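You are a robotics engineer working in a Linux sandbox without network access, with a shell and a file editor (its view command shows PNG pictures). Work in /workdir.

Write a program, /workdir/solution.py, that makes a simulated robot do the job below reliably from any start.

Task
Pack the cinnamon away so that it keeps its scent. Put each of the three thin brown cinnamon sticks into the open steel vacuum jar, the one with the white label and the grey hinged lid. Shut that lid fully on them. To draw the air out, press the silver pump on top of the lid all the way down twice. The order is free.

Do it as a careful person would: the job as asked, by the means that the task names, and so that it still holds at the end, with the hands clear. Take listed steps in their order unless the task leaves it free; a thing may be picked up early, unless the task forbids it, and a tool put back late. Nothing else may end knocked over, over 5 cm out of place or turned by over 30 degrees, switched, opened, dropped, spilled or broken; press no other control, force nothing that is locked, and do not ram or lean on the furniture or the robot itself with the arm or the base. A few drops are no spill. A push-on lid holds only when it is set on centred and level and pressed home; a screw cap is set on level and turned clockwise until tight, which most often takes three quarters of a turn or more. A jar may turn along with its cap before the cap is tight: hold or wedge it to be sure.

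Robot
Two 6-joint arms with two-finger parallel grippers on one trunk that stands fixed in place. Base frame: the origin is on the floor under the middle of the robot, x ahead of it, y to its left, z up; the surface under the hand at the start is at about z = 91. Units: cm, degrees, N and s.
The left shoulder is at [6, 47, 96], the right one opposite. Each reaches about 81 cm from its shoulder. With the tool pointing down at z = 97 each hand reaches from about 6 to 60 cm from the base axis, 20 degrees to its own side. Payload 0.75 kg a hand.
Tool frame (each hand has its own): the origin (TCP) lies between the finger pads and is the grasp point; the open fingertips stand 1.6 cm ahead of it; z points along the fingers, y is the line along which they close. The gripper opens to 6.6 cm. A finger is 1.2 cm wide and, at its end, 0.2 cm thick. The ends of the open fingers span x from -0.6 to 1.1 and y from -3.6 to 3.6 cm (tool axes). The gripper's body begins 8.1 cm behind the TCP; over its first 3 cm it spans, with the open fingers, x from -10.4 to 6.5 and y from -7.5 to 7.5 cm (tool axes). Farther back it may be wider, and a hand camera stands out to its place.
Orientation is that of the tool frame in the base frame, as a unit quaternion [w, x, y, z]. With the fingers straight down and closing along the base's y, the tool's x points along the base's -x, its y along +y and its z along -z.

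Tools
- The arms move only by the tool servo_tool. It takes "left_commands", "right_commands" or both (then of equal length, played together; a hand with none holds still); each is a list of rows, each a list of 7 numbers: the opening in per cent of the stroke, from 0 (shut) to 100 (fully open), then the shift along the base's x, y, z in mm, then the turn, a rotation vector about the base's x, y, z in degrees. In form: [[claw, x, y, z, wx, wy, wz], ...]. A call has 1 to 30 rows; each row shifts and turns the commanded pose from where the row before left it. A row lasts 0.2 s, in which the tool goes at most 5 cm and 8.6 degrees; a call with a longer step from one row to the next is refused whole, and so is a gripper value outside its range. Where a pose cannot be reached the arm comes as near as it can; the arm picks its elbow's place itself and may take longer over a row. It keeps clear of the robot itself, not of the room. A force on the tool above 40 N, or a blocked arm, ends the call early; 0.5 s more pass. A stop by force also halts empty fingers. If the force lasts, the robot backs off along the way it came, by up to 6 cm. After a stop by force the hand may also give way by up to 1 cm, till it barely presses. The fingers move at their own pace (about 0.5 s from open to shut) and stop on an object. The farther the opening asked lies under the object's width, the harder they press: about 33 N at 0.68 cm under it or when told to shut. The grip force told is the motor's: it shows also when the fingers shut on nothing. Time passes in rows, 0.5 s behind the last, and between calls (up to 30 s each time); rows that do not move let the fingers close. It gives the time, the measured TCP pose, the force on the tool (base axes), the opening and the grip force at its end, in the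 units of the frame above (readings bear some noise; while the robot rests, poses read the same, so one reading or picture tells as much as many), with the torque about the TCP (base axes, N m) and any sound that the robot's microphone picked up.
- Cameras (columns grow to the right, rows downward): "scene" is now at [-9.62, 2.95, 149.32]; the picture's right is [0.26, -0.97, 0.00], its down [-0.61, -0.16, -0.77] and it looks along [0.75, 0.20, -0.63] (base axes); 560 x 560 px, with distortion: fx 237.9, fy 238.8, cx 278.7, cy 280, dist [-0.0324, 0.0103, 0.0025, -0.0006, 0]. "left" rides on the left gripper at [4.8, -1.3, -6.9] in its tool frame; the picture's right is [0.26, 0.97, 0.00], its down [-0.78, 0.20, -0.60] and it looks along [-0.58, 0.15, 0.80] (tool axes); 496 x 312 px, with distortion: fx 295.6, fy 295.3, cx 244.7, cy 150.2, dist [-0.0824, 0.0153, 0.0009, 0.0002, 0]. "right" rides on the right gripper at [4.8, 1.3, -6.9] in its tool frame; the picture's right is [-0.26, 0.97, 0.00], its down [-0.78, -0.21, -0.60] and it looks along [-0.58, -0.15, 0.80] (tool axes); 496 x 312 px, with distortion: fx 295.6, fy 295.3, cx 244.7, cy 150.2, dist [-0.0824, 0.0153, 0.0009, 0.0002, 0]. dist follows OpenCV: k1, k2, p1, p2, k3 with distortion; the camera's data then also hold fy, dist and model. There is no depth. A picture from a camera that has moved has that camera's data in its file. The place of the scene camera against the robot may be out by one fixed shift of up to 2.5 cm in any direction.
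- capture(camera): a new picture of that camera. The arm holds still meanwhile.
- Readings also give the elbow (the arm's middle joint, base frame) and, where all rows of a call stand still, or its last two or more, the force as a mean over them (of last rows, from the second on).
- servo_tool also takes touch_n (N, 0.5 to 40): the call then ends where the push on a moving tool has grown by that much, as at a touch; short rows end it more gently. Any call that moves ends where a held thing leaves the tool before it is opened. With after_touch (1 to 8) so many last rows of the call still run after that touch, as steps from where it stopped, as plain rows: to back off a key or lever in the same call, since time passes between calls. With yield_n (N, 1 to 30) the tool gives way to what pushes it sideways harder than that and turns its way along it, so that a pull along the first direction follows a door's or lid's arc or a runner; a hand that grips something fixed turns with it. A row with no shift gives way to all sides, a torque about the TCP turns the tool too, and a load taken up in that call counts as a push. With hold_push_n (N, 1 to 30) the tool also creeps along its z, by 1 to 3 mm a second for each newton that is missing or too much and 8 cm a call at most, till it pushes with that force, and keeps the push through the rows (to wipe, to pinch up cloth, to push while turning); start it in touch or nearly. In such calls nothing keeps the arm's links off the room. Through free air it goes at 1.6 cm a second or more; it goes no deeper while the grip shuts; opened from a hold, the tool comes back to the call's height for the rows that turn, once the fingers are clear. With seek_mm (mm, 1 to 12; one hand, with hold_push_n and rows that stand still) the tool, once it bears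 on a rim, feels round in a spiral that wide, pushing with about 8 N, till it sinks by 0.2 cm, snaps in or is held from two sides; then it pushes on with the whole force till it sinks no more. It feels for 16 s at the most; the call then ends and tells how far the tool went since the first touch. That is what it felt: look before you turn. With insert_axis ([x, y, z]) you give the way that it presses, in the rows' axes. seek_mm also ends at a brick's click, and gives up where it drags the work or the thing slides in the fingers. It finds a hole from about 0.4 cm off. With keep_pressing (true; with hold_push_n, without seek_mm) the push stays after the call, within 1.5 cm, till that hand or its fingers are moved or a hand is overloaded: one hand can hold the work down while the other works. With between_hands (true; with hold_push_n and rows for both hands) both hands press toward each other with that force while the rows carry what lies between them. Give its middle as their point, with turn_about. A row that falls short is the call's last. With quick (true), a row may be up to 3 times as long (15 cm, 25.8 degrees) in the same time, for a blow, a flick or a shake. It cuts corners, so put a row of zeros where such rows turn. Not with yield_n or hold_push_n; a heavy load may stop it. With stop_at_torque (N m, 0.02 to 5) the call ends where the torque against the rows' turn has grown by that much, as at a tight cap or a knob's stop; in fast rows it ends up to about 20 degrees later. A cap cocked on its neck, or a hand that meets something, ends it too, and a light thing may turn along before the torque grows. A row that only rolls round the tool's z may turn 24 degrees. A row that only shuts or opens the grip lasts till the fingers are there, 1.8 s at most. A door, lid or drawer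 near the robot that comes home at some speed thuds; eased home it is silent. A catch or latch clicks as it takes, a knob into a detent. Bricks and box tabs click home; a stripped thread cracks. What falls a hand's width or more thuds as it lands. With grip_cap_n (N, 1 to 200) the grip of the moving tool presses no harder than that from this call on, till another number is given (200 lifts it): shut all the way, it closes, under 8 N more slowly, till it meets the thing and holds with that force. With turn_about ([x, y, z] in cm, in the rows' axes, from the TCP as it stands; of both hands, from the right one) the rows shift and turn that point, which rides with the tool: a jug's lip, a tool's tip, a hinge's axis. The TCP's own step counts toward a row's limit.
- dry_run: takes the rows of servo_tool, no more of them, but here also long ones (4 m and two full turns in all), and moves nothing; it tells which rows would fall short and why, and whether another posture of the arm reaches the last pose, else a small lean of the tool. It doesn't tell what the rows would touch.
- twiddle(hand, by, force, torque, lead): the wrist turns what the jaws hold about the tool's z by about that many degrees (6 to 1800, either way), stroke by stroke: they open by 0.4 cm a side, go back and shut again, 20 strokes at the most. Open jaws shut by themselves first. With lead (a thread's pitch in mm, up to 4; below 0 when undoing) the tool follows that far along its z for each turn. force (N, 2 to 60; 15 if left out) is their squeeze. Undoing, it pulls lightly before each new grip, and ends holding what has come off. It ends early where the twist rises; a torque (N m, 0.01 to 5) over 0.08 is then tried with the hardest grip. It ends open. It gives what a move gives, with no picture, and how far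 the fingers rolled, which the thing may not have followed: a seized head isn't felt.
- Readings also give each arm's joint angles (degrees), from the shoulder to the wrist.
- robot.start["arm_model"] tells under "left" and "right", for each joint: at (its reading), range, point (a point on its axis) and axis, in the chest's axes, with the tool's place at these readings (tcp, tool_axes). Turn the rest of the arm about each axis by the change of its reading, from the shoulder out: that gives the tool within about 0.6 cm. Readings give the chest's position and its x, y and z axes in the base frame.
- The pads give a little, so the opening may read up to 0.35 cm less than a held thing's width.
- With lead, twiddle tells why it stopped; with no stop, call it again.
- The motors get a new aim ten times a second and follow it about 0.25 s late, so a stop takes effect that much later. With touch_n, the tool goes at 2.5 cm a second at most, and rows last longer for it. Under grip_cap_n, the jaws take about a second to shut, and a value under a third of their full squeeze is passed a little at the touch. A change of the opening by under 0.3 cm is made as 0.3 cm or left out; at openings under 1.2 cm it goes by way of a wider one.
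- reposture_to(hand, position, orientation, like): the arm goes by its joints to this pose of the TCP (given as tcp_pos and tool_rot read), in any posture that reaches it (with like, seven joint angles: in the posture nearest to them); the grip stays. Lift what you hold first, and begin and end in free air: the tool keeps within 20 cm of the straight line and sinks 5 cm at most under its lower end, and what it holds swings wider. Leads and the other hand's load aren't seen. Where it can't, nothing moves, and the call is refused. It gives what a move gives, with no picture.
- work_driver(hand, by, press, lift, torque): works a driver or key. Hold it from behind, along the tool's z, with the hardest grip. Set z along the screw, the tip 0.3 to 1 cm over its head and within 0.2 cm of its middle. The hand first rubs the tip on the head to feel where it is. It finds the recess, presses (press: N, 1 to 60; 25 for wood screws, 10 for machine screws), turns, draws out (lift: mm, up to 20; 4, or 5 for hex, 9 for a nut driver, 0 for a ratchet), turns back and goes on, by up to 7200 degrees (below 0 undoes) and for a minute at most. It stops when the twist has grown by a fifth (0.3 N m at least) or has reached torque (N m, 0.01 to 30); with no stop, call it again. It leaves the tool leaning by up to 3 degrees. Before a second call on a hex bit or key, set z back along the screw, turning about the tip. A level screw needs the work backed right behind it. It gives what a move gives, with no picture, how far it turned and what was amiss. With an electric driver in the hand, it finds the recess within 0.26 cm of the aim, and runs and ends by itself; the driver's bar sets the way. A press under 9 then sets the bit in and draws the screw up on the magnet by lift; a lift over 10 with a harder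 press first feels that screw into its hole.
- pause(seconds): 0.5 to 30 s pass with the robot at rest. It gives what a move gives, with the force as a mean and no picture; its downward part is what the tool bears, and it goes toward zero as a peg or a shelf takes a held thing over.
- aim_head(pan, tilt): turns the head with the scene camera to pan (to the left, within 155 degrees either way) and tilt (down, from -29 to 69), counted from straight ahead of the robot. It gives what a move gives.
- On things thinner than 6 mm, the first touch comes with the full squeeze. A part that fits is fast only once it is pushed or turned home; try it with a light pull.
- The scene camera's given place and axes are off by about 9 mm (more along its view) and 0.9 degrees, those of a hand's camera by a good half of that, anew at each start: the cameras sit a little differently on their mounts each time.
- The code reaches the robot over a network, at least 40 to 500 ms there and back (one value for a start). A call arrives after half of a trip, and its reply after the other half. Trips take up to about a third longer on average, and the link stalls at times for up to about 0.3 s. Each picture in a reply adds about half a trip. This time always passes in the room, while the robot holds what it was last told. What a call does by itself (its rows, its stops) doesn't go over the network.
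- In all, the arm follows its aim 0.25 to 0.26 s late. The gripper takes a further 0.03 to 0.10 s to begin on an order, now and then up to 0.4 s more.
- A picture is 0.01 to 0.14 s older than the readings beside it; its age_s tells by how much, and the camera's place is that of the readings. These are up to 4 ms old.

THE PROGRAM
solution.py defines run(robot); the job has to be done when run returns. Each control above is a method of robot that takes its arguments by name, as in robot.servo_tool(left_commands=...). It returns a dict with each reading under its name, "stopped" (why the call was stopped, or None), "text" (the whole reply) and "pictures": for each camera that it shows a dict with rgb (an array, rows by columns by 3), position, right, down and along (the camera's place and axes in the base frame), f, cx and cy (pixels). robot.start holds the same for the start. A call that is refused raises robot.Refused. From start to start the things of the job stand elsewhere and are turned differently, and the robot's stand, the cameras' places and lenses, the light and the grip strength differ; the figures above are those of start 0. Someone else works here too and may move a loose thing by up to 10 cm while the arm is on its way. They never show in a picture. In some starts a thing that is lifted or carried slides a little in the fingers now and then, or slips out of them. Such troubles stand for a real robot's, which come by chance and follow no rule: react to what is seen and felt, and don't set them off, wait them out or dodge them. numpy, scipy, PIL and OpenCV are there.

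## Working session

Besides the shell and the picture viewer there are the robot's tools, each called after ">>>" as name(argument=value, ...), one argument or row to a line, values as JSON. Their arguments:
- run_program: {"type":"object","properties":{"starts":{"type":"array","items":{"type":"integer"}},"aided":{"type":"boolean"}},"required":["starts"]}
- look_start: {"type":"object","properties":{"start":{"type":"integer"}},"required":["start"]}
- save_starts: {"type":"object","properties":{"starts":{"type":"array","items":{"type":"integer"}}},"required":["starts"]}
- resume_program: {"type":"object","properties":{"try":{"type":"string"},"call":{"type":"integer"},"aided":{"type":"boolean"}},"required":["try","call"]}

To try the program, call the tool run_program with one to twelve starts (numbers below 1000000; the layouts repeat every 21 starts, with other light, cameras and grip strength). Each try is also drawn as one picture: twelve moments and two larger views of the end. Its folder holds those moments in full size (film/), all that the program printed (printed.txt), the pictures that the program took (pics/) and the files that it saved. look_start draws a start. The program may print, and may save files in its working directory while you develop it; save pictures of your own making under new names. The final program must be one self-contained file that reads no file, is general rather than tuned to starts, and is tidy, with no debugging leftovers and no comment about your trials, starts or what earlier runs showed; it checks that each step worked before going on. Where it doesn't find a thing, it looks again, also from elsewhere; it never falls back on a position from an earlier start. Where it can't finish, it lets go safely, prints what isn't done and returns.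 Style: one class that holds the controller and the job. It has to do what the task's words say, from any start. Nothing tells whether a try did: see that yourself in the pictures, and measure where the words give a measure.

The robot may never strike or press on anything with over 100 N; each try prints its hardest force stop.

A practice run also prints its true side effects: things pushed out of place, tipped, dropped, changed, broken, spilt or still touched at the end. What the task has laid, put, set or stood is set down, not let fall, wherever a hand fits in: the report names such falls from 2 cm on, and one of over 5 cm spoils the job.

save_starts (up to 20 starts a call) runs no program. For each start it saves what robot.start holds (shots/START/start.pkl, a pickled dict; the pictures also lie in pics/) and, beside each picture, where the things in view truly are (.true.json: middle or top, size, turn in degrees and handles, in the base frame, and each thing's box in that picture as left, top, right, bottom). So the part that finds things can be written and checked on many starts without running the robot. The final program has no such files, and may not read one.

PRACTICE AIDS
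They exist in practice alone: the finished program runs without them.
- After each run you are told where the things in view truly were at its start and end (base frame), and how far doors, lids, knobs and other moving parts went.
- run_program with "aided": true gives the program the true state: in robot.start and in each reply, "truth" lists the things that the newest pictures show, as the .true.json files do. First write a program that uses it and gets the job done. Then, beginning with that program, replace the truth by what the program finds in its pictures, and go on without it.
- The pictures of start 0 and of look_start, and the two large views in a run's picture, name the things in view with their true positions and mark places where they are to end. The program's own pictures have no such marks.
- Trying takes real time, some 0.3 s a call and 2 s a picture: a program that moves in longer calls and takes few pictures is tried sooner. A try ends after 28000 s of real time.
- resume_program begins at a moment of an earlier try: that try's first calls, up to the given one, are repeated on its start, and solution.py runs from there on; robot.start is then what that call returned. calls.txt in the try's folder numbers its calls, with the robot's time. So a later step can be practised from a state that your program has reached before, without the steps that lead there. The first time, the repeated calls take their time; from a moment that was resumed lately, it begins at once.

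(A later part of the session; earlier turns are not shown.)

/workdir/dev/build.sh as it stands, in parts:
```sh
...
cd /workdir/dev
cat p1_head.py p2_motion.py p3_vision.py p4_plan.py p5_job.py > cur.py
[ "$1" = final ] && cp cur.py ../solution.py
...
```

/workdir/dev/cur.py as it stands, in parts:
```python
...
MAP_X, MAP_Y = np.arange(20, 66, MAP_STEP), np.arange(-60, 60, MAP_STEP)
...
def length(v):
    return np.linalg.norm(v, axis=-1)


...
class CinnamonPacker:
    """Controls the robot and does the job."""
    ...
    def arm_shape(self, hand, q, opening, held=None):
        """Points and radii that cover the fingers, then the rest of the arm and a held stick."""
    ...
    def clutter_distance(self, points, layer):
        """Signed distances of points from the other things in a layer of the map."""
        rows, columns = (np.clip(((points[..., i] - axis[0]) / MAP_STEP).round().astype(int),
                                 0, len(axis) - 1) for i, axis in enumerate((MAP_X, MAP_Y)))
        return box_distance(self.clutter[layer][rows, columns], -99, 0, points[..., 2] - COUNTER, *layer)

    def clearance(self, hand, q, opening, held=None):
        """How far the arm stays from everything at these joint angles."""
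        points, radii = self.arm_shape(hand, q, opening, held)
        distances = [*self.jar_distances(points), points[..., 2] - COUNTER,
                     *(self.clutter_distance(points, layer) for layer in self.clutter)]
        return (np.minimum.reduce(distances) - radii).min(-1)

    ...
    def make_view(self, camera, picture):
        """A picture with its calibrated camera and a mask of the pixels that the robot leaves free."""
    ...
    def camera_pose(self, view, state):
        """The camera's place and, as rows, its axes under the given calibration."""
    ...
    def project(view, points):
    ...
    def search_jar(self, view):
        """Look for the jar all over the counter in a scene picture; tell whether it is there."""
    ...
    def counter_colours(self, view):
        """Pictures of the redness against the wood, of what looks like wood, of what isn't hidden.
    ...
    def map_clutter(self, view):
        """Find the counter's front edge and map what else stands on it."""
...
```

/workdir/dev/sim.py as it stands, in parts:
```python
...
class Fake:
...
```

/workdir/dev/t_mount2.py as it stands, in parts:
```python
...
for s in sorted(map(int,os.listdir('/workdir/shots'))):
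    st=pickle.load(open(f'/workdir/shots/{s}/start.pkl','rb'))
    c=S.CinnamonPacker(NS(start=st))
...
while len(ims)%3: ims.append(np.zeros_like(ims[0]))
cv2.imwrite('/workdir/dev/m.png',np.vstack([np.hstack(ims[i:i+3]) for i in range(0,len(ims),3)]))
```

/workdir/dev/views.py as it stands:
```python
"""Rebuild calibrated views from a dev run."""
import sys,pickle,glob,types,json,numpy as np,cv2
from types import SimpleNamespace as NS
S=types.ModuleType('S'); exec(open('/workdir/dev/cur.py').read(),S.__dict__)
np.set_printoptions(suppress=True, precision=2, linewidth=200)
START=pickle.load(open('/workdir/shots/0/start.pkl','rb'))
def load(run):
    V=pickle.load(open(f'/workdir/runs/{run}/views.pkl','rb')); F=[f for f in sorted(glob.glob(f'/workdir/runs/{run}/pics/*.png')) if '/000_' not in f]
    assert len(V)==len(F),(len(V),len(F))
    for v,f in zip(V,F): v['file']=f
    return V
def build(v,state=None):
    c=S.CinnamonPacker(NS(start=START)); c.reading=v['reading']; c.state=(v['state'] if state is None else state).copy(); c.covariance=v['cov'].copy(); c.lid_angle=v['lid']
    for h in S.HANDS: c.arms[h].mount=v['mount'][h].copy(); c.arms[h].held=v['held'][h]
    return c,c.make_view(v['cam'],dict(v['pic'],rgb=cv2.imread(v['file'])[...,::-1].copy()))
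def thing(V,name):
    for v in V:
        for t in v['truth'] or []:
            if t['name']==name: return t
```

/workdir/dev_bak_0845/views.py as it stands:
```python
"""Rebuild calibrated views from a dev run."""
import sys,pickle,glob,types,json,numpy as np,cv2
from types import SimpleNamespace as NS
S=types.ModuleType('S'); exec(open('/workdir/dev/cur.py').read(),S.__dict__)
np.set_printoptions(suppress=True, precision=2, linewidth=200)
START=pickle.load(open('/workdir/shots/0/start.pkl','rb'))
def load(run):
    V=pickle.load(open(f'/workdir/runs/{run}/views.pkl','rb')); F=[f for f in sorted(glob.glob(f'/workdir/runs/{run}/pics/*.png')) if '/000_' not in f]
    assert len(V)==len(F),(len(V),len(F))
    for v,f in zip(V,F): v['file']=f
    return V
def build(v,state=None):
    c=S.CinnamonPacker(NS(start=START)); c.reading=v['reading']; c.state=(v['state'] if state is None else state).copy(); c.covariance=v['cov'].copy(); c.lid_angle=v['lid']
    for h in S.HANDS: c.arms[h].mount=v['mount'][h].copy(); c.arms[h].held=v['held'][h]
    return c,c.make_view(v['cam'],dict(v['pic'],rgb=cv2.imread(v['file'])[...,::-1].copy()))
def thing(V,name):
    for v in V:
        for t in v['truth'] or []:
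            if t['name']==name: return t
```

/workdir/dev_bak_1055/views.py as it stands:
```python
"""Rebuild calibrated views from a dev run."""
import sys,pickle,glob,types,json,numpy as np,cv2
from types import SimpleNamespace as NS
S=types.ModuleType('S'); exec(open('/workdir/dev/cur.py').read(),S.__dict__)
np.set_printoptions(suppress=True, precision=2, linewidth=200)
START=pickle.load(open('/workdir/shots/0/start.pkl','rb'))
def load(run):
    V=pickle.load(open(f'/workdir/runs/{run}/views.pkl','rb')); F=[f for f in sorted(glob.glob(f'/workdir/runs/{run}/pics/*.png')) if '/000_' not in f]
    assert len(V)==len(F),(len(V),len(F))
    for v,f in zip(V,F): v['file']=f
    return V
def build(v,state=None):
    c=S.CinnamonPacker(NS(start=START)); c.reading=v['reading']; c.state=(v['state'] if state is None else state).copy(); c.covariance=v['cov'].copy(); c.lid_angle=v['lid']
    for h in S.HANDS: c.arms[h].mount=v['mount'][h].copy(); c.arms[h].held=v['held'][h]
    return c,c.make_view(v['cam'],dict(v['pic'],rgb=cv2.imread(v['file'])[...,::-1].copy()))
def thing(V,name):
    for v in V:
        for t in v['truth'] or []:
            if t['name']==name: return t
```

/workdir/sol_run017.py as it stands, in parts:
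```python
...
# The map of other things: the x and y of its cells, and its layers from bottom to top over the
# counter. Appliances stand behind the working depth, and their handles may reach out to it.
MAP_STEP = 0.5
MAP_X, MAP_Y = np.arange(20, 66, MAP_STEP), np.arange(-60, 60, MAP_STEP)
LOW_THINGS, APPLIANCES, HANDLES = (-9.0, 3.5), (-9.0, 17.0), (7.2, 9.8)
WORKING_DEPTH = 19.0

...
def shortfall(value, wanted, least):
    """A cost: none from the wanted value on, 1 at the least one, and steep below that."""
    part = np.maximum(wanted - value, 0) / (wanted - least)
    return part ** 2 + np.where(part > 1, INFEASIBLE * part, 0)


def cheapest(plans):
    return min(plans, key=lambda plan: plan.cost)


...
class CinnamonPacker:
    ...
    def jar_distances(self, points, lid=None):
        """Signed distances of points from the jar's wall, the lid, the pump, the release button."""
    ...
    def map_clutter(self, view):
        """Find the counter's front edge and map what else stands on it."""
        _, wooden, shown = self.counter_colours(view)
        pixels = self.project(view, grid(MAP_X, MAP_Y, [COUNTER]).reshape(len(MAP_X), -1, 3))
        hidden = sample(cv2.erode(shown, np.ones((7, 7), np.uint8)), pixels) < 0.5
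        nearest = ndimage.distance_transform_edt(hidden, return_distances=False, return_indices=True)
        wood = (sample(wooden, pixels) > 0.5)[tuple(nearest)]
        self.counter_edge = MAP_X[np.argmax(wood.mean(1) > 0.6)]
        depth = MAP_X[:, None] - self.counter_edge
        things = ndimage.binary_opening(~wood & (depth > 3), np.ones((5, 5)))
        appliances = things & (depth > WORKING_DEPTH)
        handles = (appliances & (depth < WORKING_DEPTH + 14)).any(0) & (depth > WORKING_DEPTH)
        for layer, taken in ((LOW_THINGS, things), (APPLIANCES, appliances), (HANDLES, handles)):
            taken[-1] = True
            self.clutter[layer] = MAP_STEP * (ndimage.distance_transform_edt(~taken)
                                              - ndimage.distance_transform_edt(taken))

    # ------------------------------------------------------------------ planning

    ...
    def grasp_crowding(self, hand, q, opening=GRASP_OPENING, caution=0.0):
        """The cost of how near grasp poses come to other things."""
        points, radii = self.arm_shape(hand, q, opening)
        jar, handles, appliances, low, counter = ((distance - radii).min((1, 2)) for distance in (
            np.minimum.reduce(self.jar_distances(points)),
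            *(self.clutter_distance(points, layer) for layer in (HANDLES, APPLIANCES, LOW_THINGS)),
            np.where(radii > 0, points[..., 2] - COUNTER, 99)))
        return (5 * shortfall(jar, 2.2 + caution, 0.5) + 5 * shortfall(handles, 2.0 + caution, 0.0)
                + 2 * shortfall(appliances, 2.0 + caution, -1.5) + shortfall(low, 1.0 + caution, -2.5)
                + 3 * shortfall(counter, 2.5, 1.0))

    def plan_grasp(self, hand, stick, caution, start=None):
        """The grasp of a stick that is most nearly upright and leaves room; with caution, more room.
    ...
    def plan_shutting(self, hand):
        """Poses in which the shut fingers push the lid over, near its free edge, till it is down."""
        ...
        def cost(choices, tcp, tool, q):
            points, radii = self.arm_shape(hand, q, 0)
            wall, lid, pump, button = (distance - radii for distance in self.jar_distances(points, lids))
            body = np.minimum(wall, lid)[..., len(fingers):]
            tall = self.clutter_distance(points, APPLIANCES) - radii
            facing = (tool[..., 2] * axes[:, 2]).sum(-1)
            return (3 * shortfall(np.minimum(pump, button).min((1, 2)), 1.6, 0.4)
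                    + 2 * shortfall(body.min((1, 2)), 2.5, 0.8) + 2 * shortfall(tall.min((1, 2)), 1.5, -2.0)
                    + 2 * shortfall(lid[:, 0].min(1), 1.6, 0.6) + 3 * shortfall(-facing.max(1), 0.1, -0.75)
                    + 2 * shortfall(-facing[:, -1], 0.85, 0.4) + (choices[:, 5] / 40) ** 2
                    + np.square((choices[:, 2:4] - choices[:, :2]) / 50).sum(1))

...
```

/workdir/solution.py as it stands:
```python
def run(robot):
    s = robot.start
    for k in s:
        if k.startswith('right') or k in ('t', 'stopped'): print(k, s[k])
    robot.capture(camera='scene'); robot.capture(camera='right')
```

>>> resume_program(
  try="017_start95921",
  call=82,
  aided=true,
)

```text
start 95921: the program ran to its end; ended at 171 s after 2 calls; force stops 1, the hardest at 46 N; side effects: toaster is still touched; picture: runs/020_start95921/film.png
truly, at the start (base frame, cm): cinnamon stick middle [39.3, 11.0, 91.4], turned 157.0 degrees; vacuum jar middle [39.0, -6.7, 97.5], turned -166.0 degrees; cinnamon stick middle [32.5, 18.5, 91.4], turned 31.0 degrees; cinnamon stick middle [42.5, -16.9, 91.4], turned -119.0 degrees; vacuum jar lid middle [41.2, -15.5, 109.6], turned to 110.0 degrees (shut 0.0, open 110.0); bread slice middle [38.3, -43.5, 92.9]; sponge middle [38.0, 40.0, 92.5]; bread board middle [38.5, -37.0, 91.6], turned 90.0 degrees; bread slice middle [38.3, -30.5, 92.9]; toaster browning dial middle [51.2, -43.0, 94.8], turned to 100.0 degrees (shut 0.0, open 250.0); toaster cancel button middle [51.5, -37.0, 94.8], slid to -0.0 (shut 0.0, open 0.2); toaster lever middle [62.1, -40.0, 103.6], slid to -0.0 (shut 0.0, open 7.6); toaster middle [65.2, -40.0, 100.5], turned -90.0 degrees; plate drawer middle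 [50.3, -46.1, 76.6], slid to 0.0 (shut 0.0, open 39.0)
truly, at the end (base frame, cm): vacuum jar middle [39.0, -6.7, 97.5], turned -166.0 degrees; cinnamon stick middle [42.5, -16.9, 91.4], turned -119.0 degrees; vacuum jar lid middle [41.2, -15.5, 109.6], turned to 110.0 degrees (shut 0.0, open 110.0); vacuum jar pump middle [42.0, -18.8, 108.3], slid to -0.0 (shut 0.0, open 2.0); bread slice middle [38.3, -30.5, 92.9]; sandwich press switch middle [52.9, -7.0, 93.8], turned to -7.0 degrees (shut -7.0, open 7.0); bread board middle [38.5, -37.0, 91.6], turned 90.0 degrees; toaster lever middle [62.1, -40.0, 103.6], slid to -0.0 (shut 0.0, open 7.6); sponge middle [38.0, 40.0, 92.5]; toaster browning dial middle [51.2, -43.0, 94.8], turned to 100.0 degrees (shut 0.0, open 250.0); bread slice middle [38.3, -43.5, 92.9]; toaster middle [65.2, -40.0, 100.5], turned -90.0 degrees; sandwich press plate middle [64.3, 4.0, 100.3], turned to -0.0 degrees (shut 0.0, open 100.0); sandwich press middle [66.6, 4.0, 94.4], turned -90.0 degrees; plate drawer middle [50.3, -46.1, 76.6], slid to 0.0 (shut 0.0, open 39.0); toaster cord middle [82.9, -29.8, 94.8]
truly, parts that move: vacuum jar lid turns from 0 (shut) to 110 (open) degrees: 110 at the start, 110 to 110 on the way, 110 at the end; toaster browning dial turns from 0 (shut) to 250 (open) degrees: 100 at the start, 100 to 100 on the way, 100 at the end; toaster cancel button slides from 0 (shut) to 2 (open) mm: -0 at the start, -0 to -0 on the way, -0 at the end; toaster lever slides from 0 (shut) to 76 (open) mm: -0 at the start, -0 to -0 on the way, -0 at the end; plate drawer slides from 0 (shut) to 390 (open) mm: 0 at the start, 0 to 0 on the way, 0 at the end; sandwich press plate turns from 0 (shut) to 100 (open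) degrees: -0 at the start, -0 to -0 on the way, -0 at the end; dishwasher program dial turns from 0 (shut) to 240 (open) degrees: 0 at the start, 0 to 0 on the way, 0 at the end; bread bin lid turns from 0 (shut) to 98 (open) degrees: -0 at the start, -0 to -0 on the way, -0 at the end
stopped stopped in row 7 (right hand): the force on the tool passed its limit at 46 N (the readings are from after the stop); the commanded pose is now the measured one
t 169.3
right_tcp_pos [45.95, -20.8, 106.23]
right_tool_rot [-0.252, 0.378, 0.885, 0.108]
right_wrist_force [1.4, 3.0, 3.1]
right_torque [-0.56, -0.93, -0.42]
right_grip_width 3.4
right_grip_force 0.1
right_joint angles [21.5, 32.5, 0.0, 47.7, 31.3, 109.9, 75.9]
right_elbow [25.71, -39.29, 118.1]
right joints allow a turn about the tool's z of [100.0, -250.0]
```

```bash
cd /workdir; cp sol_run017.py solution.py; ls runs/020_start95921/pics runs/020_start95921/film; python - <<'EOF'
import cv2,glob,numpy as np
F=sorted(glob.glob('/workdir/runs/020_start95921/pics/*.png')); print(F[-3:])
EOF
```

```text
runs/020_start95921/film:
00_0s.png
01_16s.png
02_36s.png
03_49s.png
04_61s.png
05_72s.png
06_92s.png
07_106s.png
08_119s.png
09_137s.png
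10_164s.png
11_171s.png

runs/020_start95921/pics:
107_scene.json
107_scene.png
108_right.json
108_right.png
['/workdir/runs/020_start95921/pics/107_scene.png', '/workdir/runs/020_start95921/pics/108_right.png']
```

View /workdir/runs/020_start95921/film.png

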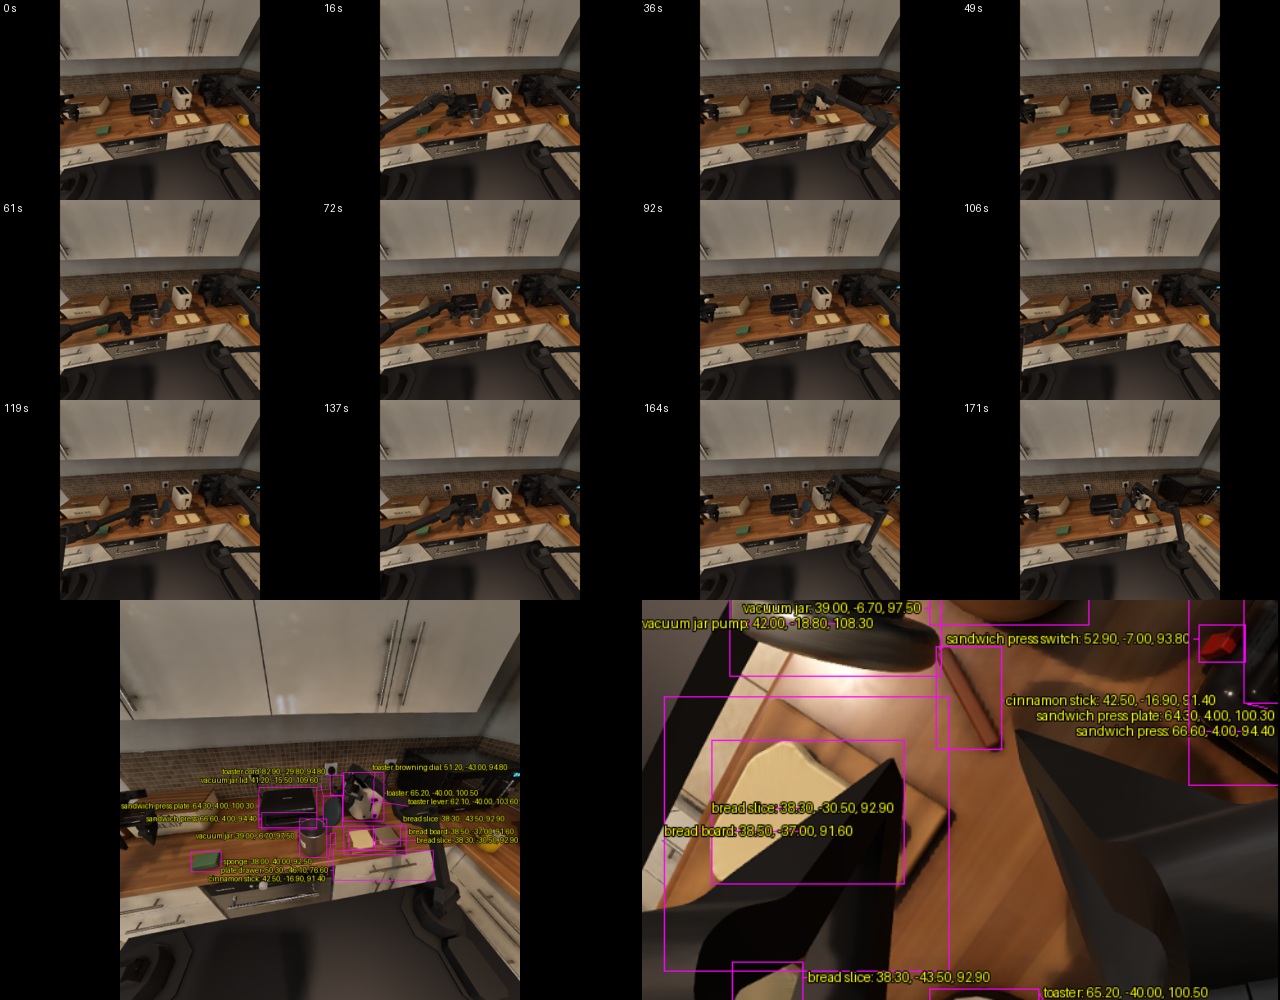

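```bash
cd /workdir; cat > dev/t_app.py <<'EOF'
import sys; sys.path.insert(0,'/workdir/dev')
from views import *
import collections
D=collections.defaultdict(list)
for s in range(21):
    for t in json.load(open(f'/workdir/shots/{s}/pics/000_scene.true.json'))['things']:
        if 'size' in t and 'cinnamon' not in t['name'] and 'jar' not in t['name']:
            D[t['name']].append((s,t['centre'],t['size'],t['yaw'],t['foot_top_z']))
for n,L in D.items():
    print(n,len(L),'size',L[0][2],'top',sorted({l[4][1] for l in L}),'centres',sorted({(round(l[1][0]),round(l[1][1])) for l in L}))
V=load('018_start95921'); c,view=build(V[32]); c.map_clutter(view)
q=np.array([21.5,32.5,47.7,31.3,109.9,75.9])+c.state[12:18]
p,r=c.arm_shape('right',q,3.4)
lo,hi=np.array([51.7,-48.5,91]),np.array([78.7,-31.5,110])
d=np.maximum(lo-p,p-hi); d=S.length(np.maximum(d,0))+np.minimum(d.max(1),0)-r
for i in np.argsort(d)[:5]: print(i-108,p[i],r[i],'true d %.2f'%d[i],'map d %.2f'%(c.clutter_distance(p[i],S.APPLIANCES)-r[i]))
print('clearance',c.clearance('right',q,3.4), 'edge',c.counter_edge)
A=c.clutter[S.APPLIANCES]<=0
for i in range(48,72,2): print('%4.1f'%S.MAP_X[i],''.join('#' if a else '.' for a in A[i,::2]))
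EOF
OMP_NUM_THREADS=1 timeout 500 python dev/t_app.py
```

```text
bread board 21 size [27.0, 14.0, 1.2] top [92.2] centres [(38, -57), (38, -47), (38, -42), (38, -37), (38, -32), (44, -37), (44, -32)]
toaster 18 size [17.0, 27.0, 19.0] top [110.0] centres [(65, -60), (65, -50), (65, -45), (65, -40), (65, -35), (70, -40)]
spray bottle 5 size [11.1, 5.8, 27.0] top [118.0] centres [(43, 69), (43, 79), (43, 84)]
chickpea pot 2 size [10.9, 7.2, 8.5] top [99.5] centres [(32, -84)]
18 [ 54.26 -28.78 111.13] 3.0 true d -0.05 map d 2.10
19 [ 52.33 -26.91 113.8 ] 1.8 true d 4.16 map d 6.91
1 [ 46.88 -27.75 113.25] 1.45 true d 5.47 map d 8.39
2 [ 48.12 -26.49 113.26] 1.45 true d 5.52 map d 9.14
0 [ 45.63 -29.02 113.23] 1.45 true d 5.86 map d 8.52
clearance 1.7702958176530397 edge 27.0
44.0 ........................................................................................................................
45.0 ........................................................................................................................
46.0 ........................................................................................................................
47.0 ........................................................................................................................
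48.0 ........................................................................................................................
49.0 ........................................................................................................................
50.0 #######.................................................................................................................
51.0 #######.................................................................................................................
52.0 #######......###..##..####..........................#########################...........................................
53.0 ######.......########.####..........................#########################...........................................
54.0 ######.......########.#####.........................#########################...........................................
55.0 #####.......###.#####.######.......................#############################........................................
```

```bash
cd /workdir; cat dev/sim.py | head -120; cat dev/t_grasp.py
```

```text
"""Offline kinematic stand-in: deadband joints, true offsets, mocked vision. Tests logic and termination."""
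import sys,os,time,signal; sys.path.insert(0,'/workdir/dev')
from data import *
from types import SimpleNamespace as NS
import types
S=types.ModuleType('S'); exec(open('/workdir/dev/cur.py').read(),S.__dict__)
import copy
Real=S.CinnamonPacker
class Fake:
    Refused=KeyError
    def __init__(s,n,move=0):
        s.start=pickle.load(open(f'/workdir/shots/{n%21}/start.pkl','rb')); s.rng=np.random.default_rng(n); tr=truth(n)
        s.w=Real(s); v=s.w.make_view('scene',s.start['pictures']['scene']); s.w.search_jar(v); s.w.map_clutter(v)
        s.w.state[:]=0; s.w.state[18:]=tr['jar'][:3]; s.sticks=[x.copy() for x in tr['sticks']]
        if move:
            for _ in range(200):
                j=tr['jar'][:3]+np.r_[s.rng.uniform(-7,7,2),s.rng.uniform(-180,180)]
                if s.w.counter_edge+6.5<j[0]<s.w.counter_edge+13.5 and s.w.clutter_distance(np.r_[j[:2],91.],S.LOW_THINGS)>-1e9 and abs(j[1])<14: s.w.state[18:]=j; break
            for i in range(3):
                for _ in range(500):
                    x=tr['sticks'][i]+np.r_[s.rng.uniform(-7,7,2),s.rng.uniform(0,180)]; P=np.r_[x[:2],91.4]+np.linspace(-3.5,3.5,7)[:,None]*S.heading(x[2])
                    if P[:,0].min()>s.w.counter_edge+1.5 and np.linalg.norm(P[:,:2]-s.w.state[18:20],axis=1).min()>7.2 and s.w.clutter_distance(P,S.LOW_THINGS).min()>1.5 and x[0]<s.w.counter_edge+19.5: s.sticks[i]=x; break
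        s.q={h:s.w.read_joints(h) for h in S.HANDS}; s.cmd={h:list(s.w.forward(h,s.q[h])[:2]) for h in S.HANDS}
        s.r={k:v for k,v in s.start.items() if k!='pictures'}; s.held=None; s.inside=0; s.minc=9; s.k=s.rng.uniform(.8,1.2,6); s.calls=0; s.low=0
    def capture(s,camera): return s.start
    def aim_head(s,**k): return dict(s.r)
    def pause(s,**k): return dict(s.r)
    def servo_tool(s,**k):
        w=s.w; s.calls+=1; s.r['stopped']=None
        for h in S.HANDS:
            rows=k.get(h+'_commands',[]); assert len(rows)<=30
            for row in rows:
                assert np.linalg.norm(row[1:4])<=50 and np.linalg.norm(row[4:])<=8.6 and 0<=row[0]<=100,row
                s.cmd[h]=[s.cmd[h][0]+np.array(row[1:4])/10,S.turn(np.array(row[4:]))@s.cmd[h][1]]
                qc=w.inverse(h,*s.cmd[h])[0]; a=w.joint_lead(h,qc,np.ones(6)); b=w.joint_lead(h,qc,-np.ones(6))
                mid=-(a+b)/2; f=(a-b)/1.6*s.k; q=np.clip(s.q[h],qc+mid-f,qc+mid+f)
                tcp,tool,_=w.forward(h,q); tip=tcp+tool@S.FINGERTIP; rad=np.linalg.norm(tip[:2]-w.state[18:20]); op=row[0]*.066
                floor=91.1
                if op==0 and s.held is None:
                    rel=tip-w.lid_frame()[0]; e=S.heading(w.state[20]); ang=np.degrees(np.arctan2(rel[2],-rel@e))-9.7
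                    if np.linalg.norm(rel)<12 and abs(ang-w.lid_angle)<12: w.lid_angle=max(0,min(w.lid_angle,ang))
                    if w.lid_angle<3 and rad<5.7: floor=107.2 if rad<2 else 105.9
                if tip[2]<floor and tip[2]>floor-6: q=w.inverse(h,tcp+(floor-tip[2])*S.Z,tool)[0]
                s.q[h]=q; s.r['t']+=.2
                if op==0 and s.held is None and s.r[h+'_grip_width']>0 and tip[2]<91.6:
                    for i,x in enumerate(s.sticks):
                        if np.linalg.norm(x[:2]-tip[:2])<2.6: s.held=h; s.sticks.pop(i); break
                if op==0 and s.held is None and tip[2]<91.9:
                    for x in s.sticks:
                        ax=S.heading(x[2])[:2]; d=tip[:2]-x[:2]; a=d@ax; n=np.array([-ax[1],ax[0]]); b=d@n
                        if abs(a)<3.5 and abs(b)<1.0:
                            pv=x[:2]-3.5*np.sign(a)*ax; na=S.unit(tip[:2]-np.sign(b)*n*1.0-pv); x[:2]=pv+3.5*na; x[2]=np.degrees(np.arctan2(na[1],na[0]))%180
                if op>1 and s.held==h:
                    s.held=None
                    if rad<4 : s.inside+=1
                    else: s.sticks.append(np.r_[tip[:2],np.degrees(np.arctan2(tool[1,1],tool[0,1]))+90])
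                s.r[h+'_grip_width']=max(op,.67 if s.held==h else 0)
                if op>0 or s.held: s.minc=min(s.minc,float(np.min(np.minimum.reduce(w.jar_distances(w.arm_shape(h,q,op)[0]))-w.arm_shape(h,q,op)[1])))
            s.r[h+'_joint angles']=np.insert(s.q[h],2,0).round(1)
        s.r['t']+=.7; return dict(s.r)
class Mock(Real):
    def look(c,cam): return NS(camera=cam)
    def make_view(c,cam,p): return NS(camera=cam)
    def calibrate_mount(c,v): return True
    def follow_jar(c,v): c.state[18:]=c.robot.w.state[18:]; return True
    search_jar=follow_jar
    def measure_lid(c,v): c.lid_angle=round(c.robot.w.lid_angle)
    def measure_held(c,*a): pass
    def map_clutter(c,v): c.clutter=c.robot.w.clutter; c.counter_edge=c.robot.w.counter_edge
    def find_sticks(c,v,near=None): return [np.r_[x,1.] for x in c.robot.sticks]
S.CinnamonPacker=Mock
if __name__=='__main__':
    if len(sys.argv)>4:
        os.makedirs('/tmp/sim',exist_ok=True); os.chdir('/tmp/sim'); open('log.txt','w')
        src=open('/workdir/dev/devlog.py').read().replace('CinnamonPacker.look = _look',''); exec(src,S.__dict__)
    for n in range(int(sys.argv[1]),int(sys.argv[2])):
        signal.alarm(200); t=time.time(); f=Fake(n,int(sys.argv[3])); c=Mock(f); c.work()
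        print(n,'inside',f.inside,'lid %.1f'%f.w.lid_angle,'strokes',c.strokes,'minc %.2f'%f.minc,'t %.0f'%f.r['t'],'calls',f.calls,'cpu %.0f'%(time.time()-t),*([] if f.inside==3 and c.strokes==2 else [f.w.state[18:].round(1),np.round(f.sticks,1).tolist()]),flush=True)
import sys; A=sys.argv; sys.argv=['x']; exec(open('/workdir/dev/sim.py').read().split("if __name__")[0])
np.set_printoptions(suppress=True, precision=0, linewidth=200)
for n in range(int(A[1]),int(A[2])):
    f=Fake(n,0); c=f.w; out=[]
    for x in f.sticks:
        ps=[c.plan_grasp(h,np.r_[x,1],0) for h in S.HANDS]; p=min(ps,key=lambda p:p.cost)
        P,r=c.arm_shape(p.hand,p.q,p.opening); hd=(c.clutter_distance(P,S.HANDLES)-r).min(); jd=(np.minimum.reduce(c.jar_distances(P))-r).min()
        pc=c.plan_placing(p.hand,p.held).cost
        if p.cost>1.5 or pc>5: out.append(f'{x[:2]} {p.hand[0]} {p.cost:.1f} {p.choice[:4]} h{hd:.1f} j{jd:.1f} place {pc:.1f}')
    print(n,' | '.join(out),flush=True)
```

```bash
cd /workdir; cat > dev/t_map.py <<'EOF'
import sys; sys.path.insert(0,'/workdir/dev')
from views import *
import os
# cache calibrated scene views
CACHE='/workdir/dev/scene_cache.pkl'
C=pickle.load(open(CACHE,'rb')) if os.path.exists(CACHE) else {}
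def scene(s):
    st=pickle.load(open(f'/workdir/shots/{s}/start.pkl','rb'))
    c=S.CinnamonPacker(NS(start=st)); v=c.make_view('scene',st['pictures']['scene'])
    if s not in C:
        assert c.search_jar(v); C[s]=c.state.copy(); pickle.dump(C,open(CACHE,'wb'))
    c.state=C[s].copy(); v.place,v.axes=c.camera_pose(v,c.state)
    T={t['name']:t for t in json.load(open(f'/workdir/shots/{s}/pics/000_scene.true.json'))['things']}
    return c,v,T
STARTS=sorted(map(int,os.listdir('/workdir/shots')))
if __name__=='__main__':
  ims=[]
  for s in STARTS:
    c,v,T=scene(s); c.map_clutter(v)
    shift=np.r_[c.state[18:20]-T['vacuum jar']['centre'][:2],0]
    out=[]
    t=T.get('toaster')
    if t:
        x,y,_=t['centre']; P=np.array([(x-13.5,y+8.5,110),(x-13.5,y-8.5,110),(x-13.5,y,110),(x-10,y+8.5,110)])+shift
        P[:,2]=100
        out.append('toaster y %.0f map d '%y+str(c.clutter_distance(P,S.APPLIANCES).round(1)))
    print(s,'edge',c.counter_edge,'shift',shift[:2].round(1),*out)
    if t and s in (2,14,35,95921,23,546015):
        _,wooden,shown=c.counter_colours(v); u,w=c.project(v,np.array([x-13.5,y,97])).round().astype(int)
        a=v.rgb[w-45:w+35,u-60:u+40,::-1]; b=(wooden[w-45:w+35,u-60:u+40,None].repeat(3,2)*255).astype(np.uint8)
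        ims.append(cv2.resize(np.vstack([a,b]),None,fx=3,fy=3,interpolation=cv2.INTER_NEAREST))
  cv2.imwrite('/workdir/dev/m.png',np.hstack(ims))
EOF
OMP_NUM_THREADS=1 timeout 570 python dev/t_map.py
```

```text
0 edge 28.0 shift [-0.2  0.1] toaster y -40 map d [2.9 1.8 1.4 1.5]
1 edge 28.0 shift [-0.3  1. ] toaster y -40 map d [2.8 2.1 1.  1.8]
2 edge 29.0 shift [0.7 2.8] toaster y -40 map d [2.8 1.  1.8 1.5]
3 edge 25.5 shift [-2.3  0.4] toaster y -45 map d [ 2.9 -2.2 -2.1  1.5]
4 edge 28.0 shift [-0.  -0.9] toaster y -40 map d [ 2.9  2.5 -0.5  1.5]
5 edge 33.0 shift [0.3 0. ]
6 edge 27.5 shift [-0.8 -0.6] toaster y -40 map d [3.5 2.1 1.1 1.5]
7 edge 29.5 shift [1.7 2. ] toaster y -45 map d [ 4.6 -1.5  0.5  2.9]
8 edge 28.0 shift [-0.2 -0.7] toaster y -40 map d [3.6 1.4 1.  2.2]
9 edge 33.0 shift [0.2 0.9]
10 edge 27.5 shift [-0.5  1.2] toaster y -35 map d [2.2 3.5 0.5 1. ]
11 edge 28.5 shift [0.2 0.2] toaster y -35 map d [2.1 2.9 0.5 0.5]
12 edge 28.5 shift [0.5 0. ] toaster y -40 map d [2.8 3.2 0.5 1.5]
13 edge 28.5 shift [0.4 1.5] toaster y -60 map d [-0.5 -0.5 -0.7 -1.5]
14 edge 27.0 shift [-0.8  1. ] toaster y -40 map d [ 3.6 -0.5  1.   2. ]
15 edge 32.5 shift [-0.4 -0.4] toaster y -40 map d [2.7 3.6 1.  0.5]
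16 edge 28.5 shift [ 0.2 -0.4] toaster y -35 map d [3.5 2.9 1.  2.1]
17 edge 28.0 shift [ 0.1 -0.9] toaster y -50 map d [ 2.2  1.  -1.1  2. ]
18 edge 27.0 shift [-1.   0.8] toaster y -50 map d [ 1.5  1.  -2.5  0.5]
19 edge 33.0 shift [0.3 0.9]
20 edge 26.5 shift [-1.5  0.8] toaster y -40 map d [ 2.5  1.6 -0.5  1.5]
21 edge 29.5 shift [ 1.7 -0.4] toaster y -40 map d [ 2.5  2.  -0.5  1.5]
22 edge 29.0 shift [ 1.  -0.6] toaster y -40 map d [ 3.9 -1.5  1.5  2.2]
23 edge 28.0 shift [-0.1 -0.2] toaster y -40 map d [ 3.2 -0.5  1.   2.5]
24 edge 27.0 shift [-0.5 -0. ] toaster y -45 map d [ 3.2 -3.5 -2.   1.4]
25 edge 29.0 shift [1.4 0. ] toaster y -40 map d [3.6 2.9 2.2 1.8]
26 edge 33.0 shift [-0.2 -0.1]
27 edge 28.0 shift [ 0.1 -0.2] toaster y -40 map d [2.9 0.5 1.8 1.5]
28 edge 28.5 shift [0.3 0.4] toaster y -45 map d [ 1.1 -1.  -2.   0.5]
29 edge 31.0 shift [ 3.3 -0.8] toaster y -40 map d [3.2 0.7 1.5 1.4]
30 edge 33.5 shift [ 0.9 -0. ]
31 edge 29.5 shift [1.3 0.1] toaster y -35 map d [3.4 3.4 0.5 1.5]
32 edge 27.5 shift [-0.2 -0.3] toaster y -35 map d [ 2.1  2.5 -0.5  0.5]
33 edge 28.5 shift [ 0.4 -1.6] toaster y -40 map d [ 2.8  0.5 -1.   1.1]
34 edge 29.5 shift [ 1.8 -0.8] toaster y -60 map d [ 2.1  1.   1.  -1.5]
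35 edge 27.0 shift [-1.3 -0.9] toaster y -40 map d [2.5 1.5 0.5 1.8]
36 edge 33.0 shift [0.3 0.3] toaster y -40 map d [4.6 2.8 2.5 2.5]
37 edge 27.0 shift [-0.6  0.8] toaster y -35 map d [2.2 1.4 0.5 1.5]
38 edge 29.0 shift [1.1 1.3] toaster y -50 map d [ 1.6  0.5 -1.8  1.5]
39 edge 27.5 shift [-0.6  1. ] toaster y -50 map d [ 1.   1.  -3.2  0.5]
95921 edge 28.0 shift [-0.4 -0.4] toaster y -40 map d [3.  1.6 1.5 1.6]
546015 edge 32.0 shift [-0.8  0.4] toaster y -40 map d [2.1 3.2 2.  1. ]
```

View /workdir/dev/m.png

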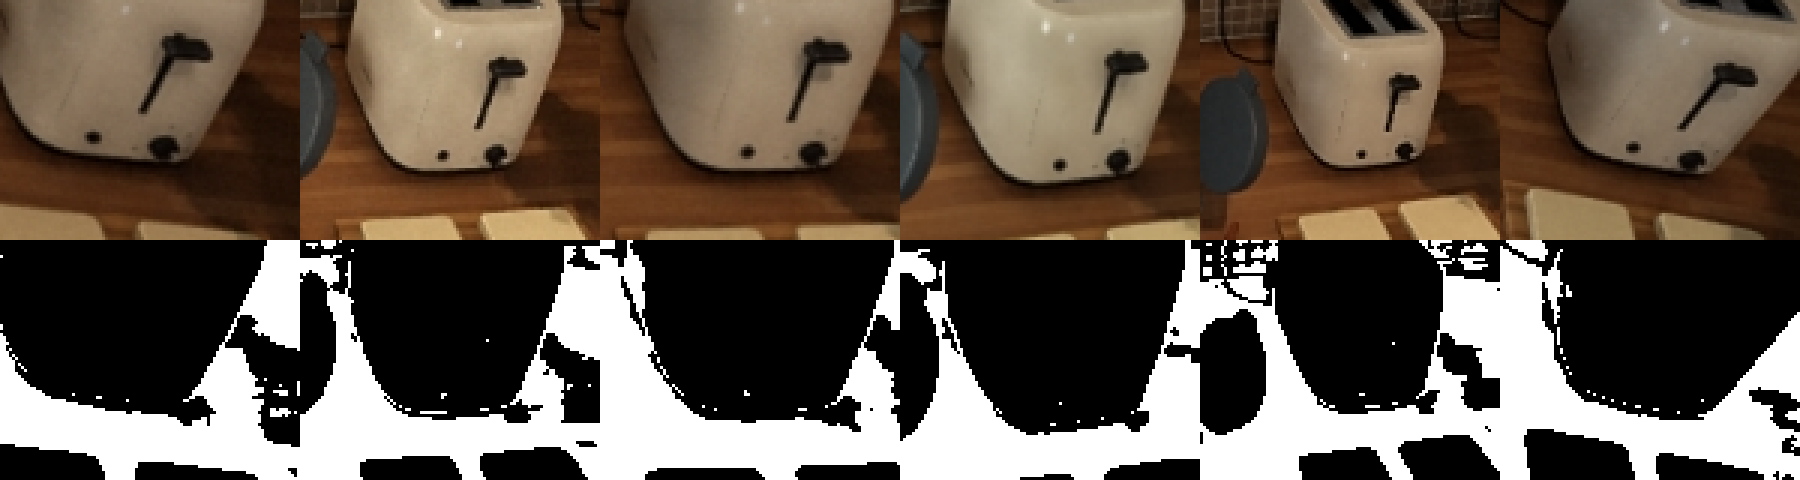

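```bash
cd /workdir; cp -r dev dev_bak_1250; python - <<'EOF'
import re
p='/workdir/dev/sim.py'; s=open(p).read()
s=s.replace("""        s.w.state[:]=0; s.w.state[18:]=tr['jar'][:3]; s.sticks=[x.copy() for x in tr['sticks']]
""","""        sh=np.r_[s.w.state[18:20]-tr['jar'][:2],0]; tr=dict(jar=tr['jar'][:3]+sh,sticks=[x[:3]+sh for x in tr['sticks']])
        t=[t for t in json.load(open(f'/workdir/shots/{n%21}/pics/000_scene.true.json'))['things'] if t['name']=='toaster']
        s.box=(np.array(t[0]['centre'])+sh if t else np.full(3,999.)); s.mint=99
        s.w.state[:]=0; s.w.state[18:]=tr['jar'][:3]; s.sticks=[x.copy() for x in tr['sticks']]
""")
s=s.replace("""                if op>0 or s.held:""","""                P,r=w.arm_shape(h,q,op); d=np.abs(P-s.box)-[13.5,8.5,9.5]; s.mint=min(s.mint,(S.length(np.maximum(d,0))+np.minimum(d.max(1),0)-r).min())
                if op>0 or s.held:""")
s=s.replace("'minc %.2f'%f.minc,","'minc %.2f'%f.minc,'toaster %.1f'%f.mint,")
s=s.replace("import copy","import copy,json")
s=s.replace("open('/workdir/dev/cur.py')","open(os.environ.get('SRC','/workdir/dev/cur.py'))")
open(p,'w').write(s)
EOF
export OMP_NUM_THREADS=1; (timeout 560 python dev/sim.py 0 11 0 > /tmp/a1.txt 2>&1 & timeout 560 python dev/sim.py 11 21 0 > /tmp/a2.txt 2>&1; wait); cat /tmp/a1.txt /tmp/a2.txt
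```

```text
0 inside 3 lid 0.0 strokes 2 minc 1.36 toaster 3.6 t 181 calls 89 cpu 22
1 inside 3 lid 0.0 strokes 2 minc 1.42 toaster 8.6 t 192 calls 92 cpu 21
2 inside 3 lid 0.0 strokes 2 minc 1.16 toaster 8.1 t 183 calls 90 cpu 18
3 inside 3 lid 0.0 strokes 2 minc 1.13 toaster -0.1 t 179 calls 88 cpu 18
4 inside 3 lid 0.0 strokes 2 minc 1.34 toaster 7.8 t 211 calls 108 cpu 24
5 inside 3 lid 0.0 strokes 2 minc 1.33 toaster 99.0 t 184 calls 90 cpu 21
6 inside 3 lid 0.0 strokes 2 minc 1.36 toaster 10.6 t 178 calls 88 cpu 16
7 inside 3 lid 0.0 strokes 2 minc 1.35 toaster 8.3 t 195 calls 95 cpu 17
8 inside 3 lid 0.0 strokes 2 minc 1.08 toaster 9.8 t 188 calls 92 cpu 21
9 inside 3 lid 0.0 strokes 2 minc 1.36 toaster 99.0 t 189 calls 91 cpu 15
10 inside 3 lid 0.0 strokes 2 minc 1.43 toaster 4.9 t 184 calls 90 cpu 24
11 inside 3 lid 0.0 strokes 2 minc 1.30 toaster 4.2 t 173 calls 86 cpu 19
12 inside 3 lid 0.0 strokes 2 minc 1.17 toaster 0.9 t 191 calls 93 cpu 20
13 inside 3 lid 0.0 strokes 2 minc 1.15 toaster 14.1 t 176 calls 91 cpu 18
14 inside 3 lid 0.0 strokes 2 minc 1.28 toaster -0.2 t 186 calls 91 cpu 23
Setback: the fingers have missed the stick
15 inside 3 lid 0.0 strokes 2 minc 1.23 toaster 10.1 t 216 calls 109 cpu 22
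16 inside 3 lid 0.0 strokes 2 minc 1.32 toaster 6.2 t 182 calls 90 cpu 15
17 inside 3 lid 0.0 strokes 2 minc 1.42 toaster 10.8 t 177 calls 87 cpu 14
18 inside 3 lid 0.0 strokes 2 minc 1.40 toaster 9.7 t 177 calls 88 cpu 14
19 inside 3 lid 0.0 strokes 2 minc 1.03 toaster 99.0 t 192 calls 92 cpu 15
20 inside 3 lid 0.0 strokes 2 minc 1.36 toaster 1.3 t 188 calls 90 cpu 17
```

```bash
cd /workdir; python - <<'EOF'
def sub(p,a,b):
    s=open(p).read(); assert s.count(a)==1,(p,a,s.count(a)); open(p,'w').write(s.replace(a,b))
H,M,V,P,J=('/workdir/dev/'+n for n in ('p1_head.py','p2_motion.py','p3_vision.py','p4_plan.py','p5_job.py'))
sub(H,"""# counter. Appliances stand behind the working depth, and their handles may reach out to it.""",
"""# counter. Appliances stand behind the working depth and bulge over their feet, and their handles
# may reach out to that depth.""")
sub(H,"(-9.0, 17.0), (7.2, 9.8)\nWORKING_DEPTH = 19.0","(-9.0, 19.5), (7.2, 9.8)\nWORKING_DEPTH, BULGE = 19.0, 1.5")
sub(V,"""                                              - ndimage.distance_transform_edt(taken))
""","""                                              - ndimage.distance_transform_edt(taken))
        self.clutter[APPLIANCES] -= BULGE
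""")
sub(P,"2 * shortfall(appliances, 2.0 + caution, -1.5)","2 * shortfall(appliances, 2.0 + caution, -3.0)")
sub(P,"2 * shortfall(tall.min((1, 2)), 1.5, -2.0)","2 * shortfall(tall.min((1, 2)), 1.5, -3.5)")
EOF
dev/build.sh dev; cp sol_run017.py solution.py
cat > dev/t_grasp.py <<'EOF'
import sys; A=sys.argv; sys.argv=['x']; exec(open('/workdir/dev/sim.py').read().split("if __name__")[0])
np.set_printoptions(suppress=True, precision=0, linewidth=200)
def info(f,p,op):
    c=f.w; P,r=c.arm_shape(p.hand,p.q,op); hd=(c.clutter_distance(P,S.HANDLES)-r).min(); jd=(np.minimum.reduce(c.jar_distances(P))-r).min()
    a=c.clutter_distance(P,S.APPLIANCES)-r; i=np.unravel_index(a.argmin(),a.shape)
    d=np.abs(P-f.box)-[13.5,8.5,9.5]; t=(S.length(np.maximum(d,0))+np.minimum(d.max(-1),0)-r).min()
    return a.min(),f'{p.hand[0]} {p.cost:.1f} h{hd:.1f} j{jd:.1f} a{a.min():.1f}@{P[i]} T{min(t,99):.1f}'
for n in range(int(A[1]),int(A[2])):
    f=Fake(n,int(A[3]) if len(A)>3 else 0); c=f.w; out=[]
    for x in f.sticks:
        p=S.cheapest(c.plan_grasp(h,np.r_[x,1],0) for h in S.HANDS); a,t=info(f,p,p.opening)
        if a<2 or p.cost>4: out.append(f'grasp {x[:2]} '+t)
    p=S.cheapest(c.plan_shutting(h) for h in S.HANDS); a,t=info(f,p,0)
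    if a<2 or p.cost>6: out.append('shut '+t)
    if out: print(n,' | '.join(out),flush=True)
EOF
export OMP_NUM_THREADS=1; (timeout 560 python dev/t_grasp.py 0 11 > /tmp/a1.txt 2>&1 & timeout 560 python dev/t_grasp.py 11 21 > /tmp/a2.txt 2>&1; wait); cat /tmp/a1.txt /tmp/a2.txt
```

```text
1381 cur.py
0 shut l 1.2 h3.4 j-0.4 a-0.2@[ 51.   8. 110.] T37.1
2 shut l 0.9 h6.5 j-0.4 a-0.0@[ 52.   3. 110.] T28.5
3 shut r 0.9 h9.5 j-0.3 a-0.2@[ 49. -10. 110.] T7.0
4 grasp [45. 12.] l 9.5 h2.0 j1.0 a0.5@[ 48.  14. 106.] T39.6 | shut l 0.9 h4.1 j-0.3 a-0.0@[ 52.  19. 108.] T35.7
11 shut r 1.5 h5.9 j-0.7 a-0.6@[ 53.   2. 110.] T8.2
13 shut r 1.4 h7.6 j-0.4 a-0.7@[ 51. -17. 110.] T19.3
14 grasp [ 42. -16.] r 1.5 h2.0 j2.0 a1.5@[ 54. -27. 100.] T0.8
16 shut l 1.4 h3.9 j-0.4 a-0.3@[ 53.   9. 110.] T36.0
17 shut l 0.9 h7.7 j-0.3 a0.0@[ 51.   4. 111.] T44.1
18 shut r 0.9 h8.2 j-0.3 a-0.3@[ 50. -17. 111.] T15.5
19 grasp [50. 20.] l 5.3 h0.9 j2.8 a3.5@[52. 18. 92.] T99.0
20 shut r 1.2 h5.1 j-0.4 a1.0@[ 48. -10. 111.] T9.6
```

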